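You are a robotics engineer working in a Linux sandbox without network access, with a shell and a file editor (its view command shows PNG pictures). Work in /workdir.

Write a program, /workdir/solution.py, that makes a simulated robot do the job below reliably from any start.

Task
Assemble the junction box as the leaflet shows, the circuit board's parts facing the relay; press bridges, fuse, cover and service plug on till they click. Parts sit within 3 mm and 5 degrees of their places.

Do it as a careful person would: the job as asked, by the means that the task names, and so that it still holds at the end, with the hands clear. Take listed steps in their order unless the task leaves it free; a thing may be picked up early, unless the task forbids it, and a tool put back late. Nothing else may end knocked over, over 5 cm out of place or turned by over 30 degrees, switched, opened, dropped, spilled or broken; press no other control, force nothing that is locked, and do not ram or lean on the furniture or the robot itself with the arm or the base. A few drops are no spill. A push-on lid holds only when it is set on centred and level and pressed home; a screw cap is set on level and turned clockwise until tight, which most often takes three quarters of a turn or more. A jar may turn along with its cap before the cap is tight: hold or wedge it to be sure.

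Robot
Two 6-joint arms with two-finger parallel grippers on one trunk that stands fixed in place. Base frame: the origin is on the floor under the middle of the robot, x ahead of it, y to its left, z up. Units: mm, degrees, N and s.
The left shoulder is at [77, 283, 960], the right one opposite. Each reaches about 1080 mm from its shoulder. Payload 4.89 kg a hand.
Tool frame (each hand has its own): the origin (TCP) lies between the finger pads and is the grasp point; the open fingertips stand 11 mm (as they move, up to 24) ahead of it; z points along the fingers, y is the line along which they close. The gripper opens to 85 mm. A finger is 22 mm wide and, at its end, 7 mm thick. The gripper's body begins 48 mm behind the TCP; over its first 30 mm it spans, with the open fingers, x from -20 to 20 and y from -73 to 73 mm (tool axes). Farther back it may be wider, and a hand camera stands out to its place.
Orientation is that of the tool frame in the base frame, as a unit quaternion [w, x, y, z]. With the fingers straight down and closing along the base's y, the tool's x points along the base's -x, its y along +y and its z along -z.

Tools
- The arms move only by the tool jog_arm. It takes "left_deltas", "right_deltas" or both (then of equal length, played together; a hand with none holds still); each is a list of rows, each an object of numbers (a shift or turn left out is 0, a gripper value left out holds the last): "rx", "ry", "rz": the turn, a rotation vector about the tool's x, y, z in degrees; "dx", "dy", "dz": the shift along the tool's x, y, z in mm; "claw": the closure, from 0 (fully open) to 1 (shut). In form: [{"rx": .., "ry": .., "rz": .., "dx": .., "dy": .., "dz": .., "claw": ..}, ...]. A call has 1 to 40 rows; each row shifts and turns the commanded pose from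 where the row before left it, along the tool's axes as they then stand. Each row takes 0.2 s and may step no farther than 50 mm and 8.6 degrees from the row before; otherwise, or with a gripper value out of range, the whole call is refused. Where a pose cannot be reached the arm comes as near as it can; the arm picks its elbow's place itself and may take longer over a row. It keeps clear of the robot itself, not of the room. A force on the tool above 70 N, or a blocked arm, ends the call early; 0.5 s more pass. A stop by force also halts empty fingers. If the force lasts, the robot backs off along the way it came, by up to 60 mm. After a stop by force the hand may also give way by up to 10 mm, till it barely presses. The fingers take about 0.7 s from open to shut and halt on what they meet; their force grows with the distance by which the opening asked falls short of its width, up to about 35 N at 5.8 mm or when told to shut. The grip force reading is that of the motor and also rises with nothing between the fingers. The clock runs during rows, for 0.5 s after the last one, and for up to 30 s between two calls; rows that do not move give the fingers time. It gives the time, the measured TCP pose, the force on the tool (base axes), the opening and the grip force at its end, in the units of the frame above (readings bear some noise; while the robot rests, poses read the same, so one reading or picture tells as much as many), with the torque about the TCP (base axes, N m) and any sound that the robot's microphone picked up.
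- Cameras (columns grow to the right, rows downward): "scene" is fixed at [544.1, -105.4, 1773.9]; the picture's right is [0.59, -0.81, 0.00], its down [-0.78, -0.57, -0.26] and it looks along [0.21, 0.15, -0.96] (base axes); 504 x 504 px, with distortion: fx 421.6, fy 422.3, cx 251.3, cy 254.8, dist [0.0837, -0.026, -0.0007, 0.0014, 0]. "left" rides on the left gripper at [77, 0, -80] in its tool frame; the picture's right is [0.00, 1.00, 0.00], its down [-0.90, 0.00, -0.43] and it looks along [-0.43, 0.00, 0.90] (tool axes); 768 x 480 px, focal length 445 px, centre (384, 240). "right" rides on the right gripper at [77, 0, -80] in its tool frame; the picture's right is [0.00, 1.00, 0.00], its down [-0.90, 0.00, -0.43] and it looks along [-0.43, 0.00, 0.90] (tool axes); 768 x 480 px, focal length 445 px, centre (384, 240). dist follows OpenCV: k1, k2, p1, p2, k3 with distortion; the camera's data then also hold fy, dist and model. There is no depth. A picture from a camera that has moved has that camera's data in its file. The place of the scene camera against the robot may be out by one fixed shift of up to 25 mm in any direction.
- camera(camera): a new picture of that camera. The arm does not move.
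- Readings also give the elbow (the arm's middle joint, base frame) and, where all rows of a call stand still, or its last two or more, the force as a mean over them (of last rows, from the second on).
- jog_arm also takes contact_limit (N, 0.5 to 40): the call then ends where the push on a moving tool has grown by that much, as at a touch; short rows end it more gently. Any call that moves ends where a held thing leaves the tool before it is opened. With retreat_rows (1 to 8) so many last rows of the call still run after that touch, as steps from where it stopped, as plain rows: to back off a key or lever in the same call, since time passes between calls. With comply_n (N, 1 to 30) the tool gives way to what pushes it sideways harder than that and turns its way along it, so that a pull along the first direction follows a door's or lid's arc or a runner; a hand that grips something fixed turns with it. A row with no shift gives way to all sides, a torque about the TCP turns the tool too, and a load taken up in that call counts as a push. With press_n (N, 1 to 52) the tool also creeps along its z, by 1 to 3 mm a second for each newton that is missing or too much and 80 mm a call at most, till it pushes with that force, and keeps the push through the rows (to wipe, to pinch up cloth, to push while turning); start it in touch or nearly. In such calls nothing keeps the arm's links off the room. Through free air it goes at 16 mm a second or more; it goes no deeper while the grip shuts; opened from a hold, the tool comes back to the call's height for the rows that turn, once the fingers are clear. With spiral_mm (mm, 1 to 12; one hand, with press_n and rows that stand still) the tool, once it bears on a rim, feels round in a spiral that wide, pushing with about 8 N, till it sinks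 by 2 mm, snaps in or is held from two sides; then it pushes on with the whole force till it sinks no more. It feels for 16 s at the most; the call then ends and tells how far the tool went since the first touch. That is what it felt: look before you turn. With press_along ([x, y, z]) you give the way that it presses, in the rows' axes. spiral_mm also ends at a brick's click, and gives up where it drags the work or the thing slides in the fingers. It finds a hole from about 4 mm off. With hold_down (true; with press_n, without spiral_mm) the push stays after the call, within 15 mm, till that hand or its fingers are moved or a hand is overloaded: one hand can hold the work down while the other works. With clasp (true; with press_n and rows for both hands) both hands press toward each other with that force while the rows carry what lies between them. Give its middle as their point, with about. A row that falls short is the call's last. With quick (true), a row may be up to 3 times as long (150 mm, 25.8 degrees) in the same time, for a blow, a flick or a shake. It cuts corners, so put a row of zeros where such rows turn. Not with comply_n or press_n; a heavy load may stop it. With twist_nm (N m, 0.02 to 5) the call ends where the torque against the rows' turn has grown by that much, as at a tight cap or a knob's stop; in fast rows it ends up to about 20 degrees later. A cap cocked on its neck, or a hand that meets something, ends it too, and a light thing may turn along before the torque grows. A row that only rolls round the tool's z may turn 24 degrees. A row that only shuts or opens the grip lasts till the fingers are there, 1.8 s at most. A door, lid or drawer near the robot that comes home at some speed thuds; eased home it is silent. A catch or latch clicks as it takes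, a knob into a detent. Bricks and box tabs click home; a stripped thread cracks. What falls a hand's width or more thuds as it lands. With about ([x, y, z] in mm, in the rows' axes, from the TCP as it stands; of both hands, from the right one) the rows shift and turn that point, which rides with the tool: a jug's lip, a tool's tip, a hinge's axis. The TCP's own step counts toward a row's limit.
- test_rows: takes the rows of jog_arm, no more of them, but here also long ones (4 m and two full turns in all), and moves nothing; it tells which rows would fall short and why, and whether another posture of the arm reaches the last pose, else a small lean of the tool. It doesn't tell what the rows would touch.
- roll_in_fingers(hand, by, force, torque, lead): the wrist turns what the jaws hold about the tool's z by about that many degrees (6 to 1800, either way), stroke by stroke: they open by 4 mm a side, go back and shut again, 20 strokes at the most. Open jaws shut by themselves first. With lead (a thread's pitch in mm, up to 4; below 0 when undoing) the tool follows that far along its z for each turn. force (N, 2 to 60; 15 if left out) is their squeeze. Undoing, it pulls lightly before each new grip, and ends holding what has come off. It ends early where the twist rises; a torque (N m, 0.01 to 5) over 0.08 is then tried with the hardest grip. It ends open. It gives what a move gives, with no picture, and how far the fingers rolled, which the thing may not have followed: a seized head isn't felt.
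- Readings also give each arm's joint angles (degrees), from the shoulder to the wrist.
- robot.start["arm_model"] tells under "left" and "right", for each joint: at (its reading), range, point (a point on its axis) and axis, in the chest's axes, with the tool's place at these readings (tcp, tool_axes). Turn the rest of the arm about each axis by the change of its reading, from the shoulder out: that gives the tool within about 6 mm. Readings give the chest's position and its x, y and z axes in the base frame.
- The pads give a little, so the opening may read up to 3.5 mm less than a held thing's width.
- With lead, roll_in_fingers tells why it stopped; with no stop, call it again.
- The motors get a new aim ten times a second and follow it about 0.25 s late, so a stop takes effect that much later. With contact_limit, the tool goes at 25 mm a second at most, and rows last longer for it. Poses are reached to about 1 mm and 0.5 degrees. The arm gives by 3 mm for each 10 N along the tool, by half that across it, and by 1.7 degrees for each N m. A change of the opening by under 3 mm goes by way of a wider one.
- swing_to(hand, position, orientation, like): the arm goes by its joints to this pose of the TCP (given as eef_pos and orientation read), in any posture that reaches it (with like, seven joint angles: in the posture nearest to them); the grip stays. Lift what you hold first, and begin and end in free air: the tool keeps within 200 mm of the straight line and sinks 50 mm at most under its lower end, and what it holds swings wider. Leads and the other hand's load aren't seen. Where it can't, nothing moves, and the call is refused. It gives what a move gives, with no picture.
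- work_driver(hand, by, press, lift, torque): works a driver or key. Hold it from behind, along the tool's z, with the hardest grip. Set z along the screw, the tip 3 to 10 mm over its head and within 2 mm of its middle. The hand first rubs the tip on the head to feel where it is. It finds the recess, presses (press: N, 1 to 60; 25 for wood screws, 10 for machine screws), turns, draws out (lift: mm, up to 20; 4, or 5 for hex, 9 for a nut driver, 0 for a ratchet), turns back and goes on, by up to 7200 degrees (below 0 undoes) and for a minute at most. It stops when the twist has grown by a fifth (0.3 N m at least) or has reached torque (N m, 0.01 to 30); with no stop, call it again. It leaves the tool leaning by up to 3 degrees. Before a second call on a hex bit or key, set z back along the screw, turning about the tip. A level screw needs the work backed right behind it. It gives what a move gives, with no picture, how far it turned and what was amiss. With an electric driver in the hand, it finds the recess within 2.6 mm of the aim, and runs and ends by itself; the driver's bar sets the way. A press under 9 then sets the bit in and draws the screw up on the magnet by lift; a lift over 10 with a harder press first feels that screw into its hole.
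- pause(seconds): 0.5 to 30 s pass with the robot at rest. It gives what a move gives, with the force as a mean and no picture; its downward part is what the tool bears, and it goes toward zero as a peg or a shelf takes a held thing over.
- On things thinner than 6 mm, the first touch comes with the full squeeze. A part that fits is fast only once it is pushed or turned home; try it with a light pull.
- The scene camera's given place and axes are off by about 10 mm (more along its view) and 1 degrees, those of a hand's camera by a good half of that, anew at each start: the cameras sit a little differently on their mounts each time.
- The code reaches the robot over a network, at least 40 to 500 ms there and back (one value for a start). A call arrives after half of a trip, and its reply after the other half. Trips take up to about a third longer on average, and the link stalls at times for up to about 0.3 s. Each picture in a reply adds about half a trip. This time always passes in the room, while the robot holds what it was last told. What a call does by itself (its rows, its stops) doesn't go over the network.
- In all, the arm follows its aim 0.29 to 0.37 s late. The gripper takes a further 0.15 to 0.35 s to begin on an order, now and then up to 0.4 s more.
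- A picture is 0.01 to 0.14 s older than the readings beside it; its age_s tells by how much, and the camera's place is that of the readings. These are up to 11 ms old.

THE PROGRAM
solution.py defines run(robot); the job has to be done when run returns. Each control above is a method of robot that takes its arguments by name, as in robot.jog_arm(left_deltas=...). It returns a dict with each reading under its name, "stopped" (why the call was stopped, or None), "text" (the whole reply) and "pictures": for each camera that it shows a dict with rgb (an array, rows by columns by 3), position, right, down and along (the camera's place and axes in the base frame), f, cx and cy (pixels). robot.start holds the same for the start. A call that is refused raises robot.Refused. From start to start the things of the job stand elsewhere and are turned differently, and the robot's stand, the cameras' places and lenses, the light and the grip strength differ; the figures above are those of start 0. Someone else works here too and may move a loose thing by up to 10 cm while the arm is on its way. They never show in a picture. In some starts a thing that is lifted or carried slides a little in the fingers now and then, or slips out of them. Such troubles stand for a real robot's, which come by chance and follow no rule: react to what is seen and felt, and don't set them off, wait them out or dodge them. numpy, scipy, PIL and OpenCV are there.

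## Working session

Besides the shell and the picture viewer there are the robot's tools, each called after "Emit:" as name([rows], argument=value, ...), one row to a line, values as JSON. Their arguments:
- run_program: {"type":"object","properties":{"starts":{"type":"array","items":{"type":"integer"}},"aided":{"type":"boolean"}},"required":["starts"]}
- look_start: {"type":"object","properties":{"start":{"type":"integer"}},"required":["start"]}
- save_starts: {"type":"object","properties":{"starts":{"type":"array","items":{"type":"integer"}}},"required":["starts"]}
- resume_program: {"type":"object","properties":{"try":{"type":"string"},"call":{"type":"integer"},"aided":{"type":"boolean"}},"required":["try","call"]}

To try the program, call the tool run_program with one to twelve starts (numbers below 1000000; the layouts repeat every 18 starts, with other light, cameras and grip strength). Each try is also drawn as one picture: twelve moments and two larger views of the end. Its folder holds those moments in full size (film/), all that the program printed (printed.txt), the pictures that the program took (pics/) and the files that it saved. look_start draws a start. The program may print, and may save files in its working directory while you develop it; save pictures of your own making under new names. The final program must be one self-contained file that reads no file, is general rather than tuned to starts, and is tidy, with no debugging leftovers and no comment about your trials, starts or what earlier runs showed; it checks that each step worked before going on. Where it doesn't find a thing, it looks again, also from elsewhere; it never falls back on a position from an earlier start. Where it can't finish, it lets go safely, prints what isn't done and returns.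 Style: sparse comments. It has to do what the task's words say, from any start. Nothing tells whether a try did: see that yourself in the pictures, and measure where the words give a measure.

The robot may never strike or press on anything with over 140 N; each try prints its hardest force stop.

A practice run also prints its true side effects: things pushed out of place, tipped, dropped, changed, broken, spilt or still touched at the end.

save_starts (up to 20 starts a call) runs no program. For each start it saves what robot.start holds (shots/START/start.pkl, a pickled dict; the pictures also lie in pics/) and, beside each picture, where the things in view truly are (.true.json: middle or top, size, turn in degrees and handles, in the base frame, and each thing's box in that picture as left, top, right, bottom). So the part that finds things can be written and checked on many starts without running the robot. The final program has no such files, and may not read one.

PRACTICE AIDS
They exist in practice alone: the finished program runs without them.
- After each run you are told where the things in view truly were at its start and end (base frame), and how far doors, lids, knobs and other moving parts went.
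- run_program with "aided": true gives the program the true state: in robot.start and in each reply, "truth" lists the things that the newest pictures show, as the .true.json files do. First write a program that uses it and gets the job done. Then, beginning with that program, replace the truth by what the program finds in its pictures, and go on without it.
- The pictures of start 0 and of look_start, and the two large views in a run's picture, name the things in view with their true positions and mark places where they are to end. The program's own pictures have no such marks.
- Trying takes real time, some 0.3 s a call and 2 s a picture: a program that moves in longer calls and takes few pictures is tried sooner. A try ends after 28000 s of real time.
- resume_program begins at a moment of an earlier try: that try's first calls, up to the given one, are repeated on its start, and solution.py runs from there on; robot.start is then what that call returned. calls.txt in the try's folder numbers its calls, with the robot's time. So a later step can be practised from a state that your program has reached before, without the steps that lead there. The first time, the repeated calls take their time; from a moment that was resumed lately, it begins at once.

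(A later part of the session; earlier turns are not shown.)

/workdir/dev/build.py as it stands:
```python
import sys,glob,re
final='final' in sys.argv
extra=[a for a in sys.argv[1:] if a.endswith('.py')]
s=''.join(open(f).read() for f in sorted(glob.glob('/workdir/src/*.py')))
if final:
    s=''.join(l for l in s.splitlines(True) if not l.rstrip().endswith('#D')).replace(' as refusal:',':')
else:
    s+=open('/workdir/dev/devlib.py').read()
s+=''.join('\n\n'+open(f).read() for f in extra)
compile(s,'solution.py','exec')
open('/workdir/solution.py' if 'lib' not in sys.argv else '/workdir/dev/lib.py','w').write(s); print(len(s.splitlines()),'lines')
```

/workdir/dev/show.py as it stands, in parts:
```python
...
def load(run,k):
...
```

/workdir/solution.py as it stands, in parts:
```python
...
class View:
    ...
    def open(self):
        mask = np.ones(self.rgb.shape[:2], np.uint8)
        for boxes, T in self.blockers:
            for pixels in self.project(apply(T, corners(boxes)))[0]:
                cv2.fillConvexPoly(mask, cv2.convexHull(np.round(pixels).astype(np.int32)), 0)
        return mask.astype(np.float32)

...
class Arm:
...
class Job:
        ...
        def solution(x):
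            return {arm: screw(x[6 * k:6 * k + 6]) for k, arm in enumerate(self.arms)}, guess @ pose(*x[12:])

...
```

```bash
cd /workdir && cat >> dev/devlib.py <<'EOF'


Arm.force = property(lambda self: np.array(self.readings[self.side + "_ft_force"]))
EOF
cat > dev/names.py <<'EOF'
"""poor man's pyflakes: undefined globals, unused top-level names/attributes"""
import ast,sys,builtins,re,symtable
src=open(sys.argv[1] if len(sys.argv)>1 else '/workdir/solution.py').read()
top=symtable.symtable(src,'s','exec')
defined={s.get_name() for s in top.get_symbols() if s.is_assigned() or s.is_imported() or s.is_namespace()}
def walk(t):
    for s in t.get_symbols():
        if s.is_global() and s.is_referenced() and s.get_name() not in defined and not hasattr(builtins,s.get_name()): print('undefined',s.get_name(),'in',t.get_name())
        if t.get_type()=='function' and s.is_local() and not s.is_referenced() and s.get_name() not in('_','self','.0') and not any(s.get_name() in c.get_identifiers() for c in t.get_children()): print('unused local',s.get_name(),'in',t.get_name())
    for c in t.get_children(): walk(c)
walk(top)
tree=ast.parse(src)
names=set(defined)|{n.name for n in ast.walk(tree) if isinstance(n,ast.FunctionDef)}
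for n in sorted(names):
    if len(re.findall(r'\b'+n+r'\b',src))<2 and not n.startswith('__'): print('unused',n)
attrs={n.attr for n in ast.walk(tree) if isinstance(n,ast.Attribute) and isinstance(n.ctx,ast.Store)}
loads={n.attr for n in ast.walk(tree) if isinstance(n,ast.Attribute) and isinstance(n.ctx,ast.Load)}
print('stored only',attrs-loads)
EOF
python3 dev/build.py final && python3 dev/names.py; python3 dev/build.py
```

```text
1759 lines
unused local least in blobs
unused local most in blobs
unused local middles in blobs
unused local areas in blobs
unused local side in spot_leaflet
unused local slope in spot_leaflet
unused local span in spot_cover
unused local likeness in spot_base
unused local thing in on_bench
unused local angles in on_bench
unused local tip in finger_boxes
unused local gap in hand_balls
unused local finger in hand_balls
unused local forearm in body
unused local but in shapes
unused local opening in make_plan
unused local readings in __init__
unused local slack in calibrate
unused local mounts in misses
unused local base in misses
unused local view in hiding_base
unused local T in lift
unused local down in follow_slide
unused local reply in insert
unused local reply in press
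unused run
stored only set()
1835 lines
```

Emit:
run_program(starts=[6,13], aided=true)

```text
start 6: the program ran to its end; ended at 1129 s after 506 calls; force stops 0; side effects: none; picture: runs/015_start6/film.png
truly, at the start (base frame, mm): junction box base middle [700.0, 109.0, 775.0], turned 175.0 degrees; black contactor middle [495.0, 113.0, 766.0], turned -174.0 degrees; black contactor middle [633.0, -124.0, 766.0], turned 5.0 degrees; blue relay middle [553.0, -14.0, 757.0], turned -158.0 degrees; gold resistor middle [541.0, -183.0, 754.0], turned -88.0 degrees; green circuit board middle [789.0, 265.0, 771.0], turned -88.0 degrees; white fuse middle [762.0, -79.0, 755.0], turned -43.0 degrees; copper bridge middle [566.0, -71.0, 749.0], turned -4.0 degrees; copper bridge middle [730.0, -197.0, 749.0], turned 118.0 degrees; clear cover middle [625.0, 389.0, 783.0], turned 59.0 degrees; orange service plug middle [802.0, 484.0, 765.0], turned -107.0 degrees; board holder middle [794.0, 266.0, 748.0], turned -88.0 degrees
truly, at the end (base frame, mm): junction box base middle [700.0, 109.0, 775.0], turned 174.0 degrees; black contactor middle [771.0, 67.0, 774.0], turned 175.0 degrees; black contactor middle [622.0, 81.0, 774.0], turned -6.0 degrees; blue relay middle [697.0, 154.0, 765.0], turned 175.0 degrees; gold resistor middle [630.0, 159.0, 762.0], turned -6.0 degrees; green circuit board middle [701.0, 120.0, 775.0], turned 174.0 degrees; white fuse middle [774.0, 146.0, 775.0], turned -6.0 degrees; copper bridge middle [742.0, 70.0, 800.0], turned -5.0 degrees; copper bridge middle [651.0, 78.0, 800.0], turned 175.0 degrees; clear cover middle [625.0, 389.0, 783.0], turned 59.0 degrees; orange service plug middle [802.0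, 484.0, 765.0], turned -107.0 degrees
circuit board: the circuit board is not in its seat
circuit board: no circuit board was found
circuit board: no circuit board was found
circuit board: no circuit board was found
circuit board: no circuit board was found
circuit board: no circuit board was found
circuit board: no circuit board was found
circuit board: no circuit board was found
circuit board: no circuit board was found
circuit board: no circuit board was found
GAVE UP no circuit board was found

start 13: the program ran to its end; ended at 720 s after 282 calls; force stops 0; side effects: none; picture: runs/015_start13/film.png
truly, at the start (base frame, mm): junction box base middle [751.0, 129.0, 775.0], turned -84.0 degrees; black contactor middle [1058.0, -75.0, 766.0], turned 35.0 degrees; black contactor middle [832.0, -157.0, 766.0], turned 81.0 degrees; blue relay middle [778.0, -188.0, 757.0], turned -173.0 degrees; gold resistor middle [678.0, -29.0, 754.0], turned 176.0 degrees; green circuit board middle [898.0, 333.0, 771.0], turned -75.0 degrees; white fuse middle [928.0, -229.0, 755.0], turned 144.0 degrees; copper bridge middle [624.0, 84.0, 749.0], turned -92.0 degrees; copper bridge middle [618.0, -114.0, 749.0], turned 50.0 degrees; clear cover middle [713.0, 417.0, 783.0], turned 10.0 degrees; orange service plug middle [899.0, 166.0, 765.0], turned 77.0 degrees; board holder middle [902.0, 334.0, 748.0], turned -75.0 degrees
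truly, at the end (base frame, mm): junction box base middle [750.0, 127.0, 775.0], turned -84.0 degrees; black contactor middle [793.0, 55.0, 774.0], turned 96.0 degrees; black contactor middle [778.0, 205.0, 774.0], turned 96.0 degrees; blue relay middle [707.0, 114.0, 765.0], turned -84.0 degrees; gold resistor middle [714.0, 47.0, 762.0], turned 96.0 degrees; green circuit board middle [742.0, 126.0, 775.0], turned -84.0 degrees; white fuse middle [700.0, 192.0, 775.0], turned -84.0 degrees; copper bridge middle [781.0, 176.0, 800.0], turned -84.0 degrees; copper bridge middle [790.0, 85.0, 800.0], turned 96.0 degrees; clear cover middle [750.0, 127.0, 792.0], turned -84.0 degrees; orange service plug middle [785.0, 131.0, 815.0], turned 96.0 degrees
```

```bash
cd /workdir && grep -v '^      \[look' runs/015_start13/log.txt | cut -c1-200; echo ------; grep -n -A40 '^circuit board' runs/015_start6/log.txt | cut -c1-200 | head -80
```

```text
calibration 10 49 [ 3.69  3.46  2.93 -0.11  0.22 -0.43 -0.85  2.8  19.06 -0.06  0.14 -0.11 -4.05 10.11  0.24 -0.24] rms 0.37
   thing base [750.6 128.1 740.2 -84.2   0.    0. ] 0.86
   thing cover [713.2 414.6 740.2  10.5   0.    0. ] 0.66
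   thing leaflet [963.  195.  740.2 -90.    0.    0. ] 0.89
   thing bridge [624.1  83.7 740.2  87.4   0.    0. ] 0.8
   thing service plug [898.8 165.1 740.2  76.8   0.    0. ] 0.95
   thing board holder [901.  332.3 740.2 104.5   0.    0. ] 0.91
   thing contactor [ 832.4 -157.6  740.2   81.     0.     0. ] 0.95
   thing bridge [ 618.6 -114.3  740.2   50.7    0.     0. ] 0.95
   thing relay [ 778.4 -188.5  740.2    8.3    0.     0. ] 0.94
   thing fuse [ 928.1 -229.3  740.2  144.     0.     0. ] 0.87
   thing contactor [1058.3  -75.1  740.2   34.9    0.     0. ] 0.92
   thing resistor [678.2 -29.8 740.2  -3.2   0.    0. ] 0.88
contactor K1 right grip 16 direct [ 832.4 -157.6  740.2   81.     0.     0. ]
   measured [ 833.1 -157.6  740.2   80.9    0.     0. ] share 0.85 moved [ 0.1 -0.7  0.  -0.   0.   0. ]
   measured [ 833.1 -157.6  740.2   80.9    0.     0. ] share 0.85 moved [ 0.1 -0.7  0.  -0.   0.   0. ]
   measured [ 833.3 -158.   740.2   80.8    0.     0. ] share 0.9 moved [-0.3 -0.2  0.  -0.2  0.   0. ]
   measured [ 833.2 -157.9  740.2   80.9    0.     0. ] share 0.91 moved [-0.2 -0.1  0.  -0.   0.   0. ]
   gap 36.1 force [-0.3  0.   0.5] off [ 0.1  0.2 -0.  -0.1 -0.1  0. ]
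   lifted None 36.1 [-0.4  0.1 -1.4]
   hold 0.0 0.88 [0.88] TRUE [-0.1  0.8 -0.8] tilt 0
   hold 0.0 0.9 [0.9] TRUE [ 0.3  0.5 -0.6] tilt 0
   hover base [ 0.2  0.4  0.  -0.   0.   0. ] 1
   down [ 0.3 -0.  -0.1  0.  -0.   0. ] [-0.7 -0.4  4.8] 36.1  None
   base [ 0.5 -0.5  0.   0.   0.   0. ] 3
   seated [-0.3 -0.  -0.6  0.1 -0.1  0. ] 0.98 TRUE [ 0.1  0.5 -0.7] tilt 0
contactor K2 right grip 48 staged [1058.3  -75.1  740.2   34.9    0.     0. ]
   measured [1059.1  -75.6  740.2   35.     0.     0. ] share 1.0 moved [ 0. -0.  0. -0.  0.  0.]
   measured [1059.1  -75.6  740.2   35.     0.     0. ] share 1.0 moved [ 0. -0.  0. -0.  0.  0.]
   measured [1058.8  -76.1  740.2   35.     0.     0. ] share 0.84 moved [-0.5 -0.2  0.   0.   0.   0. ]
   measured [1058.8  -76.   740.2   35.1    0.     0. ] share 0.88 moved [-0.5 -0.1  0.   0.2  0.   0. ]
   gap 35.9 force [0.4 0.7 0.8] off [ 0.1 -0.  -0.4  0.  -0.1 -0.1]
   lifted None 35.9 [ 0.6  0.  -1.8]
   hold 0.0 0.98 [0.98] TRUE [-0.2  0.  -0.5] tilt 0
   hold 0.0 0.98 [0.98] TRUE [ 0.5  0.7 -0.1] tilt 0
   set down [-0.  -0.4  0.5  0.2  0.   0. ]
contactor K2 right grip 0 direct [840.  -80.  740.2  34.9   0.    0. ]
   measured [841.  -80.7 740.2  34.9   0.    0. ] share 1.0 moved [-0. -0.  0. -0.  0.  0.]
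   measured [841.  -80.7 740.2  34.9   0.    0. ] share 1.0 moved [-0. -0.  0. -0.  0.  0.]
   measured [840.8 -80.9 740.2  34.8   0.    0. ] share 0.83 moved [-0.3 -0.   0.  -0.1  0.   0. ]
   measured [841.  -80.8 740.2  34.9   0.    0. ] share 0.98 moved [-0.1 -0.   0.  -0.   0.   0. ]
   gap 36.1 force [ 0.2  0.  -0.6] off [-0.1 -0.6 -0.4 -0.2  0.1  0.1]
   lifted None 36.1 [ 0.7  0.4 -0.9]
   hold 0.0 0.82 [0.82] TRUE [ 0.5 -0.   0.1] tilt 0
   hold 0.0 0.86 [0.86] TRUE [-0.2  1.2 -0.2] tilt 0
   hover base [0.  0.3 0.  0.1 0.  0. ] 1
   down [ 0.3 -0.2 -0.1 -0.2  0.   0. ] [-0.9  2.6  2.8] 36.1  None
   base [ 0.   0.2  0.  -0.1  0.   0. ] 2
   seated [-0.5 -0.3 -0.7 -0.1 -0.2  0.2] 0.98 TRUE [ 0.6  0.7 -0.7] tilt 0
bridge at K1 left grip 0 direct [624.1  83.7 740.2  87.4   0.    0. ]
   measured [624.   83.9 740.2  87.8   0.    0. ] share 1.0 moved [ 0.1 -0.   0.   0.   0.   0. ]
   measured [624.   83.9 740.2  87.8   0.    0. ] share 1.0 moved [ 0.1 -0.   0.   0.   0.   0. ]
   measured [624.1  83.5 740.2  87.6   0.    0. ] share 0.9 moved [-0.3 -0.1  0.  -0.1  0.   0. ]
   measured [624.1  83.6 740.2  87.6   0.    0. ] share 0.91 moved [-0.2 -0.1  0.  -0.2  0.   0. ]
   gap 15.8 force [0.  0.1 0.7] off [0.6 0.1 0.3 0.2 0.2 0. ]
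   lifted None 15.8 [ 0.1  0.3 -1.1]
   hold 0.0 0.98 [0.98] TRUE [-0.5  0.7 -0.5] tilt 0
   hold 0.5 0.67 [0.64] TRUE [-0.5  0.6 -0.6] tilt 0
   hover base [-0.3 -0.2  0.   0.   0.   0. ] 3
   down [ 1.   0.   0.5 -0.2 -0.1  0.1] [0.  0.8 0.4] 15.8 16 (left hand): the force on the tool ch snap
   base [-0.  -0.5  0.  -0.   0.   0. ] 3
   seated [-0.  -0.4  0.1  0.   0.  -0.3] 0.98 TRUE [0.5 0.5 0.5] tilt 0
bridge at K2 left grip 0 direct [ 618.6 -114.3  740.2   50.7    0.     0. ]
   measured [ 618.1 -114.4  740.2   50.4    0.     0. ] share 1.0 moved [ 0.1 -0.   0.   0.   0.   0. ]
   measured [ 618.1 -114.4  740.2   50.4    0.     0. ] share 1.0 moved [ 0.1 -0.   0.   0.   0.   0. ]
   measured [ 618.1 -114.8  740.2   50.4    0.     0. ] share 0.9 moved [-0.2 -0.3  0.  -0.   0.   0. ]
   measured [ 618.1 -114.7  740.2   50.4    0.     0. ] share 0.94 moved [-0.2 -0.2  0.  -0.   0.   0. ]
   gap 15.8 force [ 0.1 -0.1  0.6] off [ 0.3  0.  -0.1 -0.1  0.  -0. ]
   lifted None 15.8 [ 0.2  0.4 -1.2]
   hold 0.0 0.9 [0.9] TRUE [-0.4  0.8 -0.1] tilt 0
   hold 0.5 0.86 [0.86] TRUE [ 0.   1.  -0.5] tilt 0
   hover base [ 0.3 -0.   0.   0.   0.   0. ] 2
   down [ 0.5 -0.1  0.1  0.  -0.1 -0. ] [-0.5 -0.2 -1.7] 15.8 16 (left hand): the force on the tool ch snap
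   base [ 0.   0.8  0.  -0.1  0.   0. ] 5
   seated [-0.1 -0.   0.1  0.2 -0.   0.1] 0.88 TRUE [-0.4  0.4  0.5] tilt 0
fuse right grip 0 direct [ 928.1 -229.3  740.2  144.     0.     0. ]
   measured [ 927.9 -229.   740.2  143.9    0.     0. ] share 0.95 moved [ 0. -0.  0.  0.  0.  0.]
   measured [ 927.9 -229.   740.2  143.9    0.     0. ] share 0.95 moved [ 0. -0.  0.  0.  0.  0.]
   measured [ 927.6 -229.   740.2  143.8    0.     0. ] share 0.67 moved [ 0.2  0.2  0.  -0.1  0.   0. ]
   measured [ 927.8 -229.1  740.2  143.7    0.     0. ] share 0.82 moved [ 0.1  0.1  0.  -0.1  0.   0. ]
   gap 22.0 force [ 1.  -1.   1.1] off [-0.2  0.3 -0.2 -0.3  0.   0.3]
   lifted None 22.0 [0.  0.6 0.1]
   hold 0.0 0.87 [0.87] TRUE [ 0.4 -0.4 -0.4] tilt 0
   hold 0.0 0.76 [0.76] TRUE [-0.3  1.2 -1. ] tilt 0
   hover base None 0
   down [-0.4  0.2 10.  -0.1 -0.2 -0. ] [-0.1  1.   1.4] 22.0 14 (right hand): the force on the tool c None
   hold 0.0 0.73 [0.73] TRUE [-0.6  2.  -0.9] tilt 0
   base [ 0.1 -0.3  0.   0.   0.   0. ] 3
   hold 0.0 0.74 [0.74] TRUE [-0.   1.4 -0.6] tilt 0
   hover base None 0
   down [-0.   0.2  6.7 -0.   0.1 -0.1] [-0.5  0.3 -0.1] 22.0 16 (right hand): the force on the tool c None
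   hold 0.0 0.76 [0.76] TRUE [-0.4  1.5  0. ] tilt 0
   press 20 [-0.3  0.2  0.1 -0.  -0.  -0. ] [ 0.2 -0.1  0.9] 22.0 14 (right hand): the force on the tool c snap
   base [ 0.5 -0.2  0.   0.2  0.   0. ] 3
   seated [-0.2  0.3 -0.1  0.1  0.1  0.7] 0.74 TRUE [ 0.4  1.1 -0.2] tilt 0
resistor left grip 0 direct [677.9 -29.6 740.2  -3.7   0.    0. ]
   measured [677.9 -30.1 740.2  -3.7   0.    0. ] share 0.9 moved [ 0. -0.  0.  0.  0.  0.]
   measured [677.9 -30.1 740.2  -3.7   0.    0. ] share 0.9 moved [ 0. -0.  0.  0.  0.  0.]
   measured [678.3 -30.1 740.2  -3.4   0.    0. ] share 0.84 moved [0.5 0.1 0.  0.3 0.  0. ]
   measured [678.3 -30.1 740.2  -3.6   0.    0. ] share 0.84 moved [0.4 0.  0.  0.1 0.  0. ]
   gap 18.0 force [-0.1 -0.4 -0.2] off [-0.2 -0.3  0.3  0.1 -0.1 -0. ]
   lifted None 18.0 [0.2 0.2 0.2]
   hold 0.5 0.6 [0.57] TRUE [ 0.   0.4 -0.5] tilt 0
   hold 0.5 0.57 [0.43] TRUE [-0.7  0.4 -0.8] tilt 0
   hover base [-0.1 -0.1  0.  -0.1  0.   0. ] 2
   down [-0.7 -0.  -0.   0.1 -0.   0.2] [-1.6  0.5  5.5] 18.0  None
   base [-0.  -0.2  0.  -0.1  0.   0. ] 3
   seated [-0.2 -0.2 -0.1  0.1 -0.   0.1] 0.6 TRUE [-0.1  0.2 -0.2] tilt 0
relay right grip 0 direct [ 778.4 -188.5  740.2    8.3    0.     0. ]
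   measured [ 778.1 -189.2  740.2    7.1    0.     0. ] share 1.0 moved [ 0. -0.  0. -0.  0.  0.]
   measured [ 778.1 -189.2  740.2    7.1    0.     0. ] share 1.0 moved [ 0. -0.  0. -0.  0.  0.]
   measured [ 778.3 -189.   740.2    7.     0.     0. ] share 0.79 moved [ 0.2  0.2  0.  -0.1  0.   0. ]
   measured [ 778.3 -189.1  740.2    6.6    0.     0. ] share 0.83 moved [ 0.1  0.1  0.  -0.4  0.   0. ]
   gap 23.8 force [-0.4  0.3 -0.3] off [ 0.4  0.4  0.  -0.   0.1  0.1]
   lifted None 23.8 [-0.3  0.2 -0.1]
   hold 0.0 0.95 [0.95] TRUE [-0.  -0.2 -0.6] tilt 0
   hold 0.0 0.85 [0.85] TRUE [ 0.1  0.9 -0.7] tilt 0
   hover base None 0
   down [ 0.2 -0.1 -0.3 -0.2 -0.1 -0.2] [-1.2 -1.2  4.1] 23.8  None
   base [ 0.2 -0.3  0.  -0.   0.   0. ] 3
   seated [ 0.5  0.5  0.1  0.1  0.2 -0.2] 0.59 TRUE [-0.   0.7 -0.2] tilt 0
   board 0.55 [901.9 332.9 744.2 104.6   0.   -1.4]
   way round [1.0, 0.0, 0.0, 0.0]
circuit board left grip 0 direct [901.9 332.9 744.2 -75.4  -0.    1.4]
   measured [901.3 333.1 744.1 -75.7  -0.    2.2] share 0.61 moved [-0.3 -0.5 -0.1 -0.3 -0.   0.8]
   measured [901.7 333.  742.7 -75.3   0.1   2.2] share 0.77 moved [-0.2 -0.2 -1.5  0.1  0.1  0.8]
   measured [902.  332.9 742.9 -75.5   0.2   2.5] share 0.64 moved [ 0.2  0.3  0.2 -0.2  0.1  0.3]
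   measured [901.9 333.1 742.6 -75.4   0.1   2.5] share 0.71 moved [ 0.   0.2 -0.1 -0.1  0.   0.3]
   gap 1.5 force [0.1 0.4 0.3] off [ 0.1  0.1 -0.3  0.  -0.1  0.1]
   lifted None 1.5 [ 0.   0.3 -0.5]
   hold 0.0 0.82 [0.82] TRUE [-0.7  1.3  1.1] tilt 3
   hold 0.0 0.86 [0.86] TRUE [-0.6  0.7  1.8] tilt 0
   hover base None 0
   down [-0.5  0.3 -1.8  0.1  0.1 -0. ] [0.2 0.8 1.5] 1.5  None
   base [-0.1  0.3  0.   0.1  0.   0. ] 3
   seated [ 0.2 -0.5 -0.4 -0.6  0.3  0.8] 0.61 TRUE [-0.3  0.  -0.7] tilt 0
cover left grip 0 direct [713.2 414.6 740.2  10.5   0.    0. ]
   measured [712.7 415.8 740.2  10.    0.    0. ] share 0.9 moved [-0.3  0.8  0.  -0.5  0.   0. ]
   measured [712.7 415.8 740.2  10.    0.    0. ] share 0.9 moved [-0.3  0.8  0.  -0.5  0.   0. ]
   measured [712.9 416.2 740.2   9.9   0.    0. ] share 0.91 moved [ 0.3  0.4  0.  -0.1  0.   0. ]
   measured [712.8 416.1 740.2   9.9   0.    0. ] share 0.81 moved [ 0.1  0.3  0.  -0.1  0.   0. ]
   gap 12.0 force [-0.5  0.3  2.5] off [ 0.3  0.  -0.2 -0.2 -0.2  0.2]
   lifted None 12.0 [-0.3 -0.2 -1.9]
   hold 0.0 0.94 [0.94] TRUE [0.4 0.5 0.5] tilt 0
   hold 0.0 0.86 [0.86] TRUE [ 0.2 -0.3  0.2] tilt 0
   hover base [ 0.  -0.1  0.  -0.   0.   0. ] 1
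   down [-0.8  0.5  0.2  0.  -0.2  0.1] [-0.5  3.9 -2. ] 12.0 11 (left hand): the force on the tool ch snap
   base [0.4 0.3 0.  0.1 0.  0. ] 3
   seated [-0.1  0.2 -0.1  0.1  0.   0.1] 0.81 TRUE [-0.5  0.6  0.3] tilt 0
service plug left grip 0 direct [898.9 166.1 740.2  77.2   0.    0. ]
   measured [899.  165.3 740.2  76.6   0.    0. ] share 1.0 moved [-0. -0.  0.  0.  0.  0.]
   measured [899.  165.3 740.2  76.6   0.    0. ] share 1.0 moved [-0. -0.  0.  0.  0.  0.]
   measured [899.4 165.5 740.2  76.6   0.    0. ] share 0.99 moved [ 0.2 -0.3  0.   0.   0.   0. ]
   measured [899.3 165.4 740.2  76.6   0.    0. ] share 0.99 moved [ 0.1 -0.3  0.   0.   0.   0. ]
   gap 13.8 force [0.3 0.1 0.2] off [-0.3 -0.  -0.4 -0.   0.2 -0.1]
   lifted None 13.8 [ 0.1  0.1 -0.6]
   hold 0.0 0.97 [0.97] TRUE [-0.7  0.5 -0.2] tilt 0
   hold 0.0 0.95 [0.95] TRUE [-0.3  0.6 -0.3] tilt 0
   hover base [ 0.1 -0.5  0.  -0.1  0.   0. ] 1
   down [ 1.1 -0.6  0.5 -0.2 -0.1  0.1] [0.5 1.7 0.1] 13.8 27 (left hand): the force on the tool ch snap
   base [-0.6  0.6  0.  -0.1  0.   0. ] 3
   seated [-0.2  0.4  0.4 -0.  -0.  -0.1] 1.0 TRUE [-0.4  0.5  0.1] tilt 0
------
173:circuit board left grip 0 direct [793.3 264.7 744.3 -88.3   0.    4.2]
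174-      [look 64 at 456.2]
175-   measured [794.  265.2 744.5 -87.3  -0.    3.5] share 0.45 moved [-0.4  0.7  0.2  1.   0.  -0.7]
176-   measured [793.5 265.5 742.9 -88.1   0.3   3.6] share 0.67 moved [-0.7  0.1 -1.4  0.1  0.3 -0.6]
177-      [look 65 at 462.4]
178-   measured [794.5 265.9 743.4 -87.3   0.3   4.3] share 0.39 moved [-0.4  1.1  0.5  0.8  0.1  0.7]
179-   measured [793.3 265.9 742.7 -88.    0.8   3.4] share 0.59 moved [-0.5 -0.2 -0.1  0.1  0.5 -0.3]
180-   gap 1.5 force [ 0.8 -0.6  0.2] off [ 0.3  0.5 -0.7 -0.2 -0.2  0.1]
181-      [look 66 at 466.8]
182-   lifted None 1.5 [ 0.1 -0.2 -0.3]
183-      [look 67 at 469.2]
184-   hold 0.0 0.41 [0.41] TRUE [0.6 0.4 1.2] tilt 3
185-      [look 68 at 475.3]
186-   hold -0.5 0.47 [0.45] TRUE [ 0.7 -0.1  1.7] tilt 1
187-   hover base [0.1 0.  0.  0.  0.  0. ] 1
188-   down [-0.3 -0.1 -1.7 -0.2  0.3 -0. ] [-1.  -0.1  2.9] 1.5  None
189-      [look 69 at 491.3]
190-   base [-0.1  0.4  0.  -0.1  0.   0. ] 3
191-   seated [-0.   0.2  0.3 -0.1  0.1 -0.1] 0.22 TRUE [ 0.6  3.3 -0.7] tilt 9
192-      [look 70 at 495.1]
193-   base [ 0.5 -0.3  0.  -0.2  0.   0. ] 3
194-   seated [-0.1 -0.3 -0.   0.1 -0.   0.1] 0.03 TRUE [ 1.   2.9 -0.7] tilt 9
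195-      [look 71 at 498.4]
196-   base [-0.3  0.1  0.   0.1  0.   0. ] 3
197-   seated [-0.7 -1.1 -0.3  0.3 -0.3  0.3] 0.05 TRUE [ 0.8  3.1 -0.7] tilt 9
198-TROUBLE the circuit board is not in its seat
199-      [look 72 at 501.2]
200-   base [ 0.3 -0.1  0.  -0.1  0.   0. ] 3
201-      [look 73 at 504.6]
202-      [look 74 at 511.1]
203-      [look 75 at 515.4]
204-   votes 0.0 [530.19 -53.11 844.25]
205-      [look 76 at 520.4]
206-      [look 77 at 523.4]
207-      [look 78 at 526.8]
208-      [look 79 at 529.8]
209-      [look 80 at 536.6]
210-      [look 81 at 539.6]
211-      [look 82 at 543.0]
212-      [look 83 at 546.0]
213-   votes 2.04 [690.   120.   781.75]
```

```bash
cd /workdir && python3 - <<'EOF'
import glob,pickle
for d in sorted(glob.glob('runs/01[2-5]_start*')):
    try: meta=pickle.load(open(d+'/meta.pkl','rb'))
    except Exception as e: print(d,e); continue
    out=[]
    for m in meta:
        tr=m['truth']; tr=tr['things'] if isinstance(tr,dict) else tr
        for t in tr:
            if 'circuit' in t['name']:
                k=(tuple(t['centre']),t['tilt'])
                if not out or out[-1]!=k: out.append(k)
    print(d,out[:1],out[-3:])
EOF
python3 dev/build.py lib; python3 dev/show.py 15.6 o z 68 69 70 71
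```

```text
1835 linesTraceback (most recent call last):
  File "<stdin>", line 7, in <module>
KeyError: 'truth'
```

View /workdir/tmp/a.png

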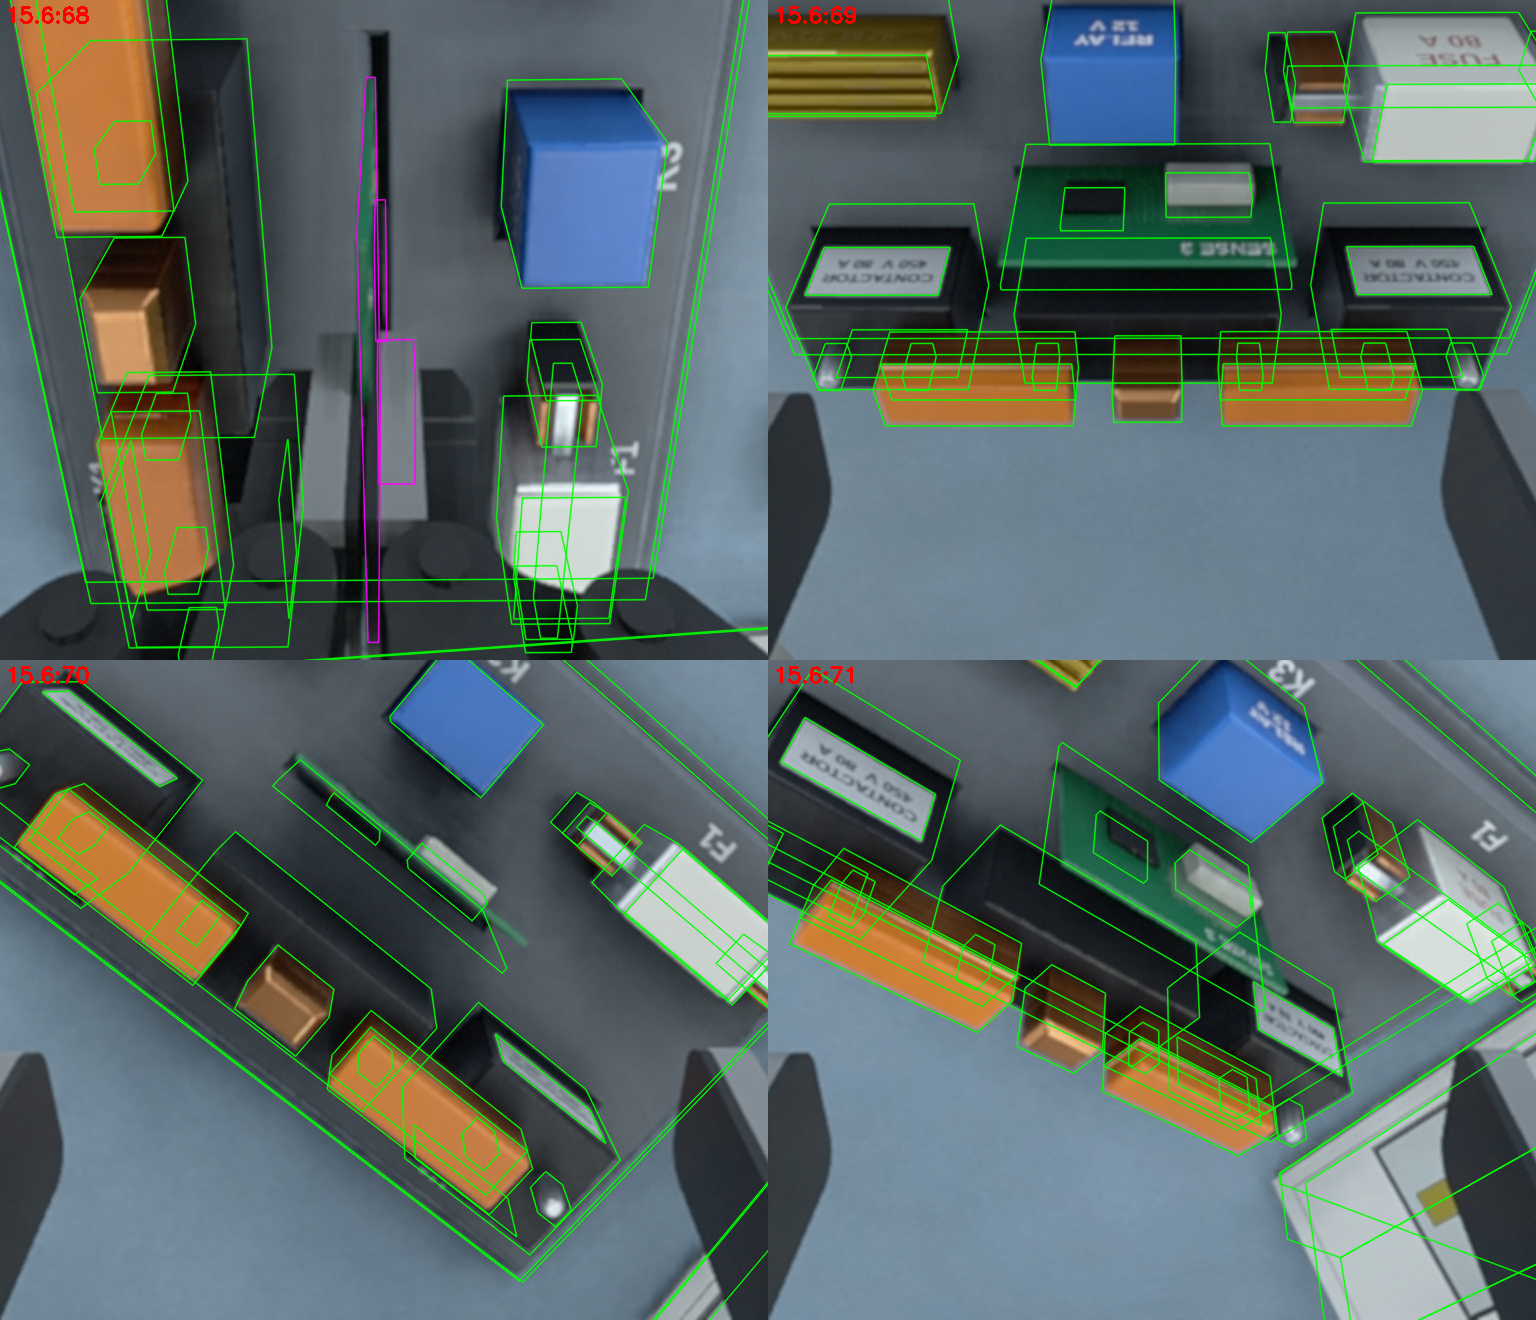

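```bash
cd /workdir; ls runs/014_start6 runs/015_start6; head -5 runs/015_start6/calls.txt | cut -c1-250; grep -h -i -A12 '^circuit board' runs/01[34]_start*/log.txt | grep -i 'tilt\|true' | cut -c1-200 | head -30; cat dev/e4.py | head -30
```

```text
runs/014_start6:
calls.txt
film
film.png
log.txt
meta.pkl
pics
printed.txt
solution.py

runs/015_start6:
calls.txt
film
film.png
log.txt
meta.pkl
pics
printed.txt
solution.py
1 2.9 s jog_arm
2 6.3 s jog_arm
3 9.1 s jog_arm
4 9.2 s camera
5 12.1 s jog_arm
   hold [ 1.2  0.6 -3.1 -0.   1.  -0. ] share 0.75 gap 1.7 TRUE [ 0.6 -0.   0. ] tilt 0 yaw 0
   hold [ 0.8  0.3 -1.6 -0.   0.9 -0. ] share 0.85 gap 1.7 TRUE [0.9 0.2 0.2] tilt 0 yaw 0
   hold [ 0.8  0.4 -3.4  0.   1.6 -0. ] share 0.62 gap 1.8 TRUE [-0.1  0.2  1.6] tilt 0 yaw -0
   hold [-3.9 -0.3  0.2 -0.  -0.6 -0. ] share 0.58 gap 1.8 TRUE [0.1 0.3 1. ] tilt 0 yaw -0
   hold [ 0.   0.4 -0.2 -0.   0.7 -0. ] share 0.57 gap 1.5 TRUE [-0.3  0.4  0.6] tilt 0 yaw 0
   hold [-0.7  0.1  1.8 -0.   0.4 -0. ] share 0.59 gap 1.5 TRUE [ 0.9  0.6 -0.5] tilt 0 yaw 0
   hold [-0.4  0.8  2.5 -0.  -0.5  0. ] share 0.59 gap 1.8 TRUE [0.  0.4 1.2] tilt 0 yaw 0
   hold [ 0.   0.  -0.7 -0.  -0.1 -0. ] share 0.65 gap 1.8 TRUE [-0.  -0.2  1.4] tilt 0 yaw 0
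   hold [ 1.1  0.1 -0.4  0.   0.5 -0. ] share 0.38 gap 1.8 TRUE [-0.1  0.2  0.9] tilt 0 yaw 0
   hold [-4.4  0.6 -0.1  0.  -0.9  0. ] share 0.57 gap 1.8 TRUE [0.2 0.6 0.1] tilt 0 yaw 0
   hold [ 0.7  0.1 -3.2  0.   1.6  0. ] share 0.7 gap 1.4 TRUE [0.4 0.3 1. ] tilt 0 yaw 0
   hold [-3.8 -0.3  0.4 -0.  -1.2 -0. ] share 0.52 gap 1.4 TRUE [0.6 0.4 0.1] tilt 0 yaw -0
   hold [-0.1  0.6  0.5  0.   0.5 -0. ] share 0.41 gap 1.4 TRUE [ 1.   0.6 -0.7] tilt 0 yaw 0
   hold [ 1.5  0.2 -4.  -0.   0.7 -0. ] share 0.84 gap 1.4 TRUE [ 0.7 -0.2 -0.4] tilt 0 yaw 0
   hold [-0.9 -0.1 -0.1  0.  -0.1  0. ] share 0.37 gap 1.6 TRUE [0.3 0.1 1.2] tilt 0 yaw -0
   hold [-0.4  0.2 -0.3  0.   0.9  0. ] share 0.4 gap 1.6 TRUE [ 0.4 -0.2  0.8] tilt 0 yaw -0
import pickle
def run(robot):
    rd=dict(robot.start); L,R=Arm(robot,'left',rd),Arm(robot,'right',rd)
    print(L.upper,L.fore,L.offset,R.offset,L.wrist,L.length,L.posture(L.T),rd['left_joint angles'])
    def snap(a,name):
        r=robot.camera(camera=a.side); pickle.dump({**rd,**r},open(name+'.pkl','wb'))
    R.travel([pose(620,-130,1000)@downward(90)]); print(R.posture(R.T),rd['right_joint angles'])
    for nm,yaw in (('front',-90),('side',0)):
        R.travel([pose(620,-130,1000)@downward(yaw)])
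        T=downward(-90,62); C=T@CAMERA; T[:3,3]=np.array([610,-130,1060])-C[:3,2]*330-C[:3,3]
        L.travel([T])
        for g in (85,40,10):
            R.open_to(g); snap(L,f'{nm}_{g}')
            if nm=='front': snap(R,f'own_{g}')
    L.travel([L.rest])
    R.open_to(0)
    R.travel([pose(700,-450,790)@downward(0)])
    for step,lim in ((1,5),(2,5),(4,5),(1,20)):
        r=R.creep(pose(700,-450,755)@downward(0),step,lim); print(step,lim,r['stopped'],R.T[:3,3],R.force)
        if step==1: print(r['text'][-700:]); print([k for k in r if not k.startswith(('left','right'))])
        r=R.call([{}]*3); print('  rest',R.T[:3,3],R.force)
        a=R.aim.copy(); r=R.creep(shifted(a,z=15),3); print('  up',(R.T-R.aim)[:3,3].round(1)); 
        for k in range(3): r=R.creep(shifted(R.aim,z=3),3); print('  up',(R.T-R.aim)[:3,3].round(1))
        R.trust(0.5)
    for k in range(4):
        G=pose(700+k*3,-450,800+k)@downward(3); q=Rotation.from_matrix(G[:3,:3]).as_quat(); t0=rd['clock']
        r=robot.swing_to(hand='right',position=G[:3,3].tolist(),orientation=[q[3],*q[:3]],like=rd['right_joint angles']); rd.update(r); R.aim=G
        print('swing',(R.T-G)[:3,3].round(1),rd['clock']-t0)
        for k in range(2): r=R.creep(shifted(R.aim,z=3),3); print('  up',(R.T-R.aim)[:3,3].round(1))
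```

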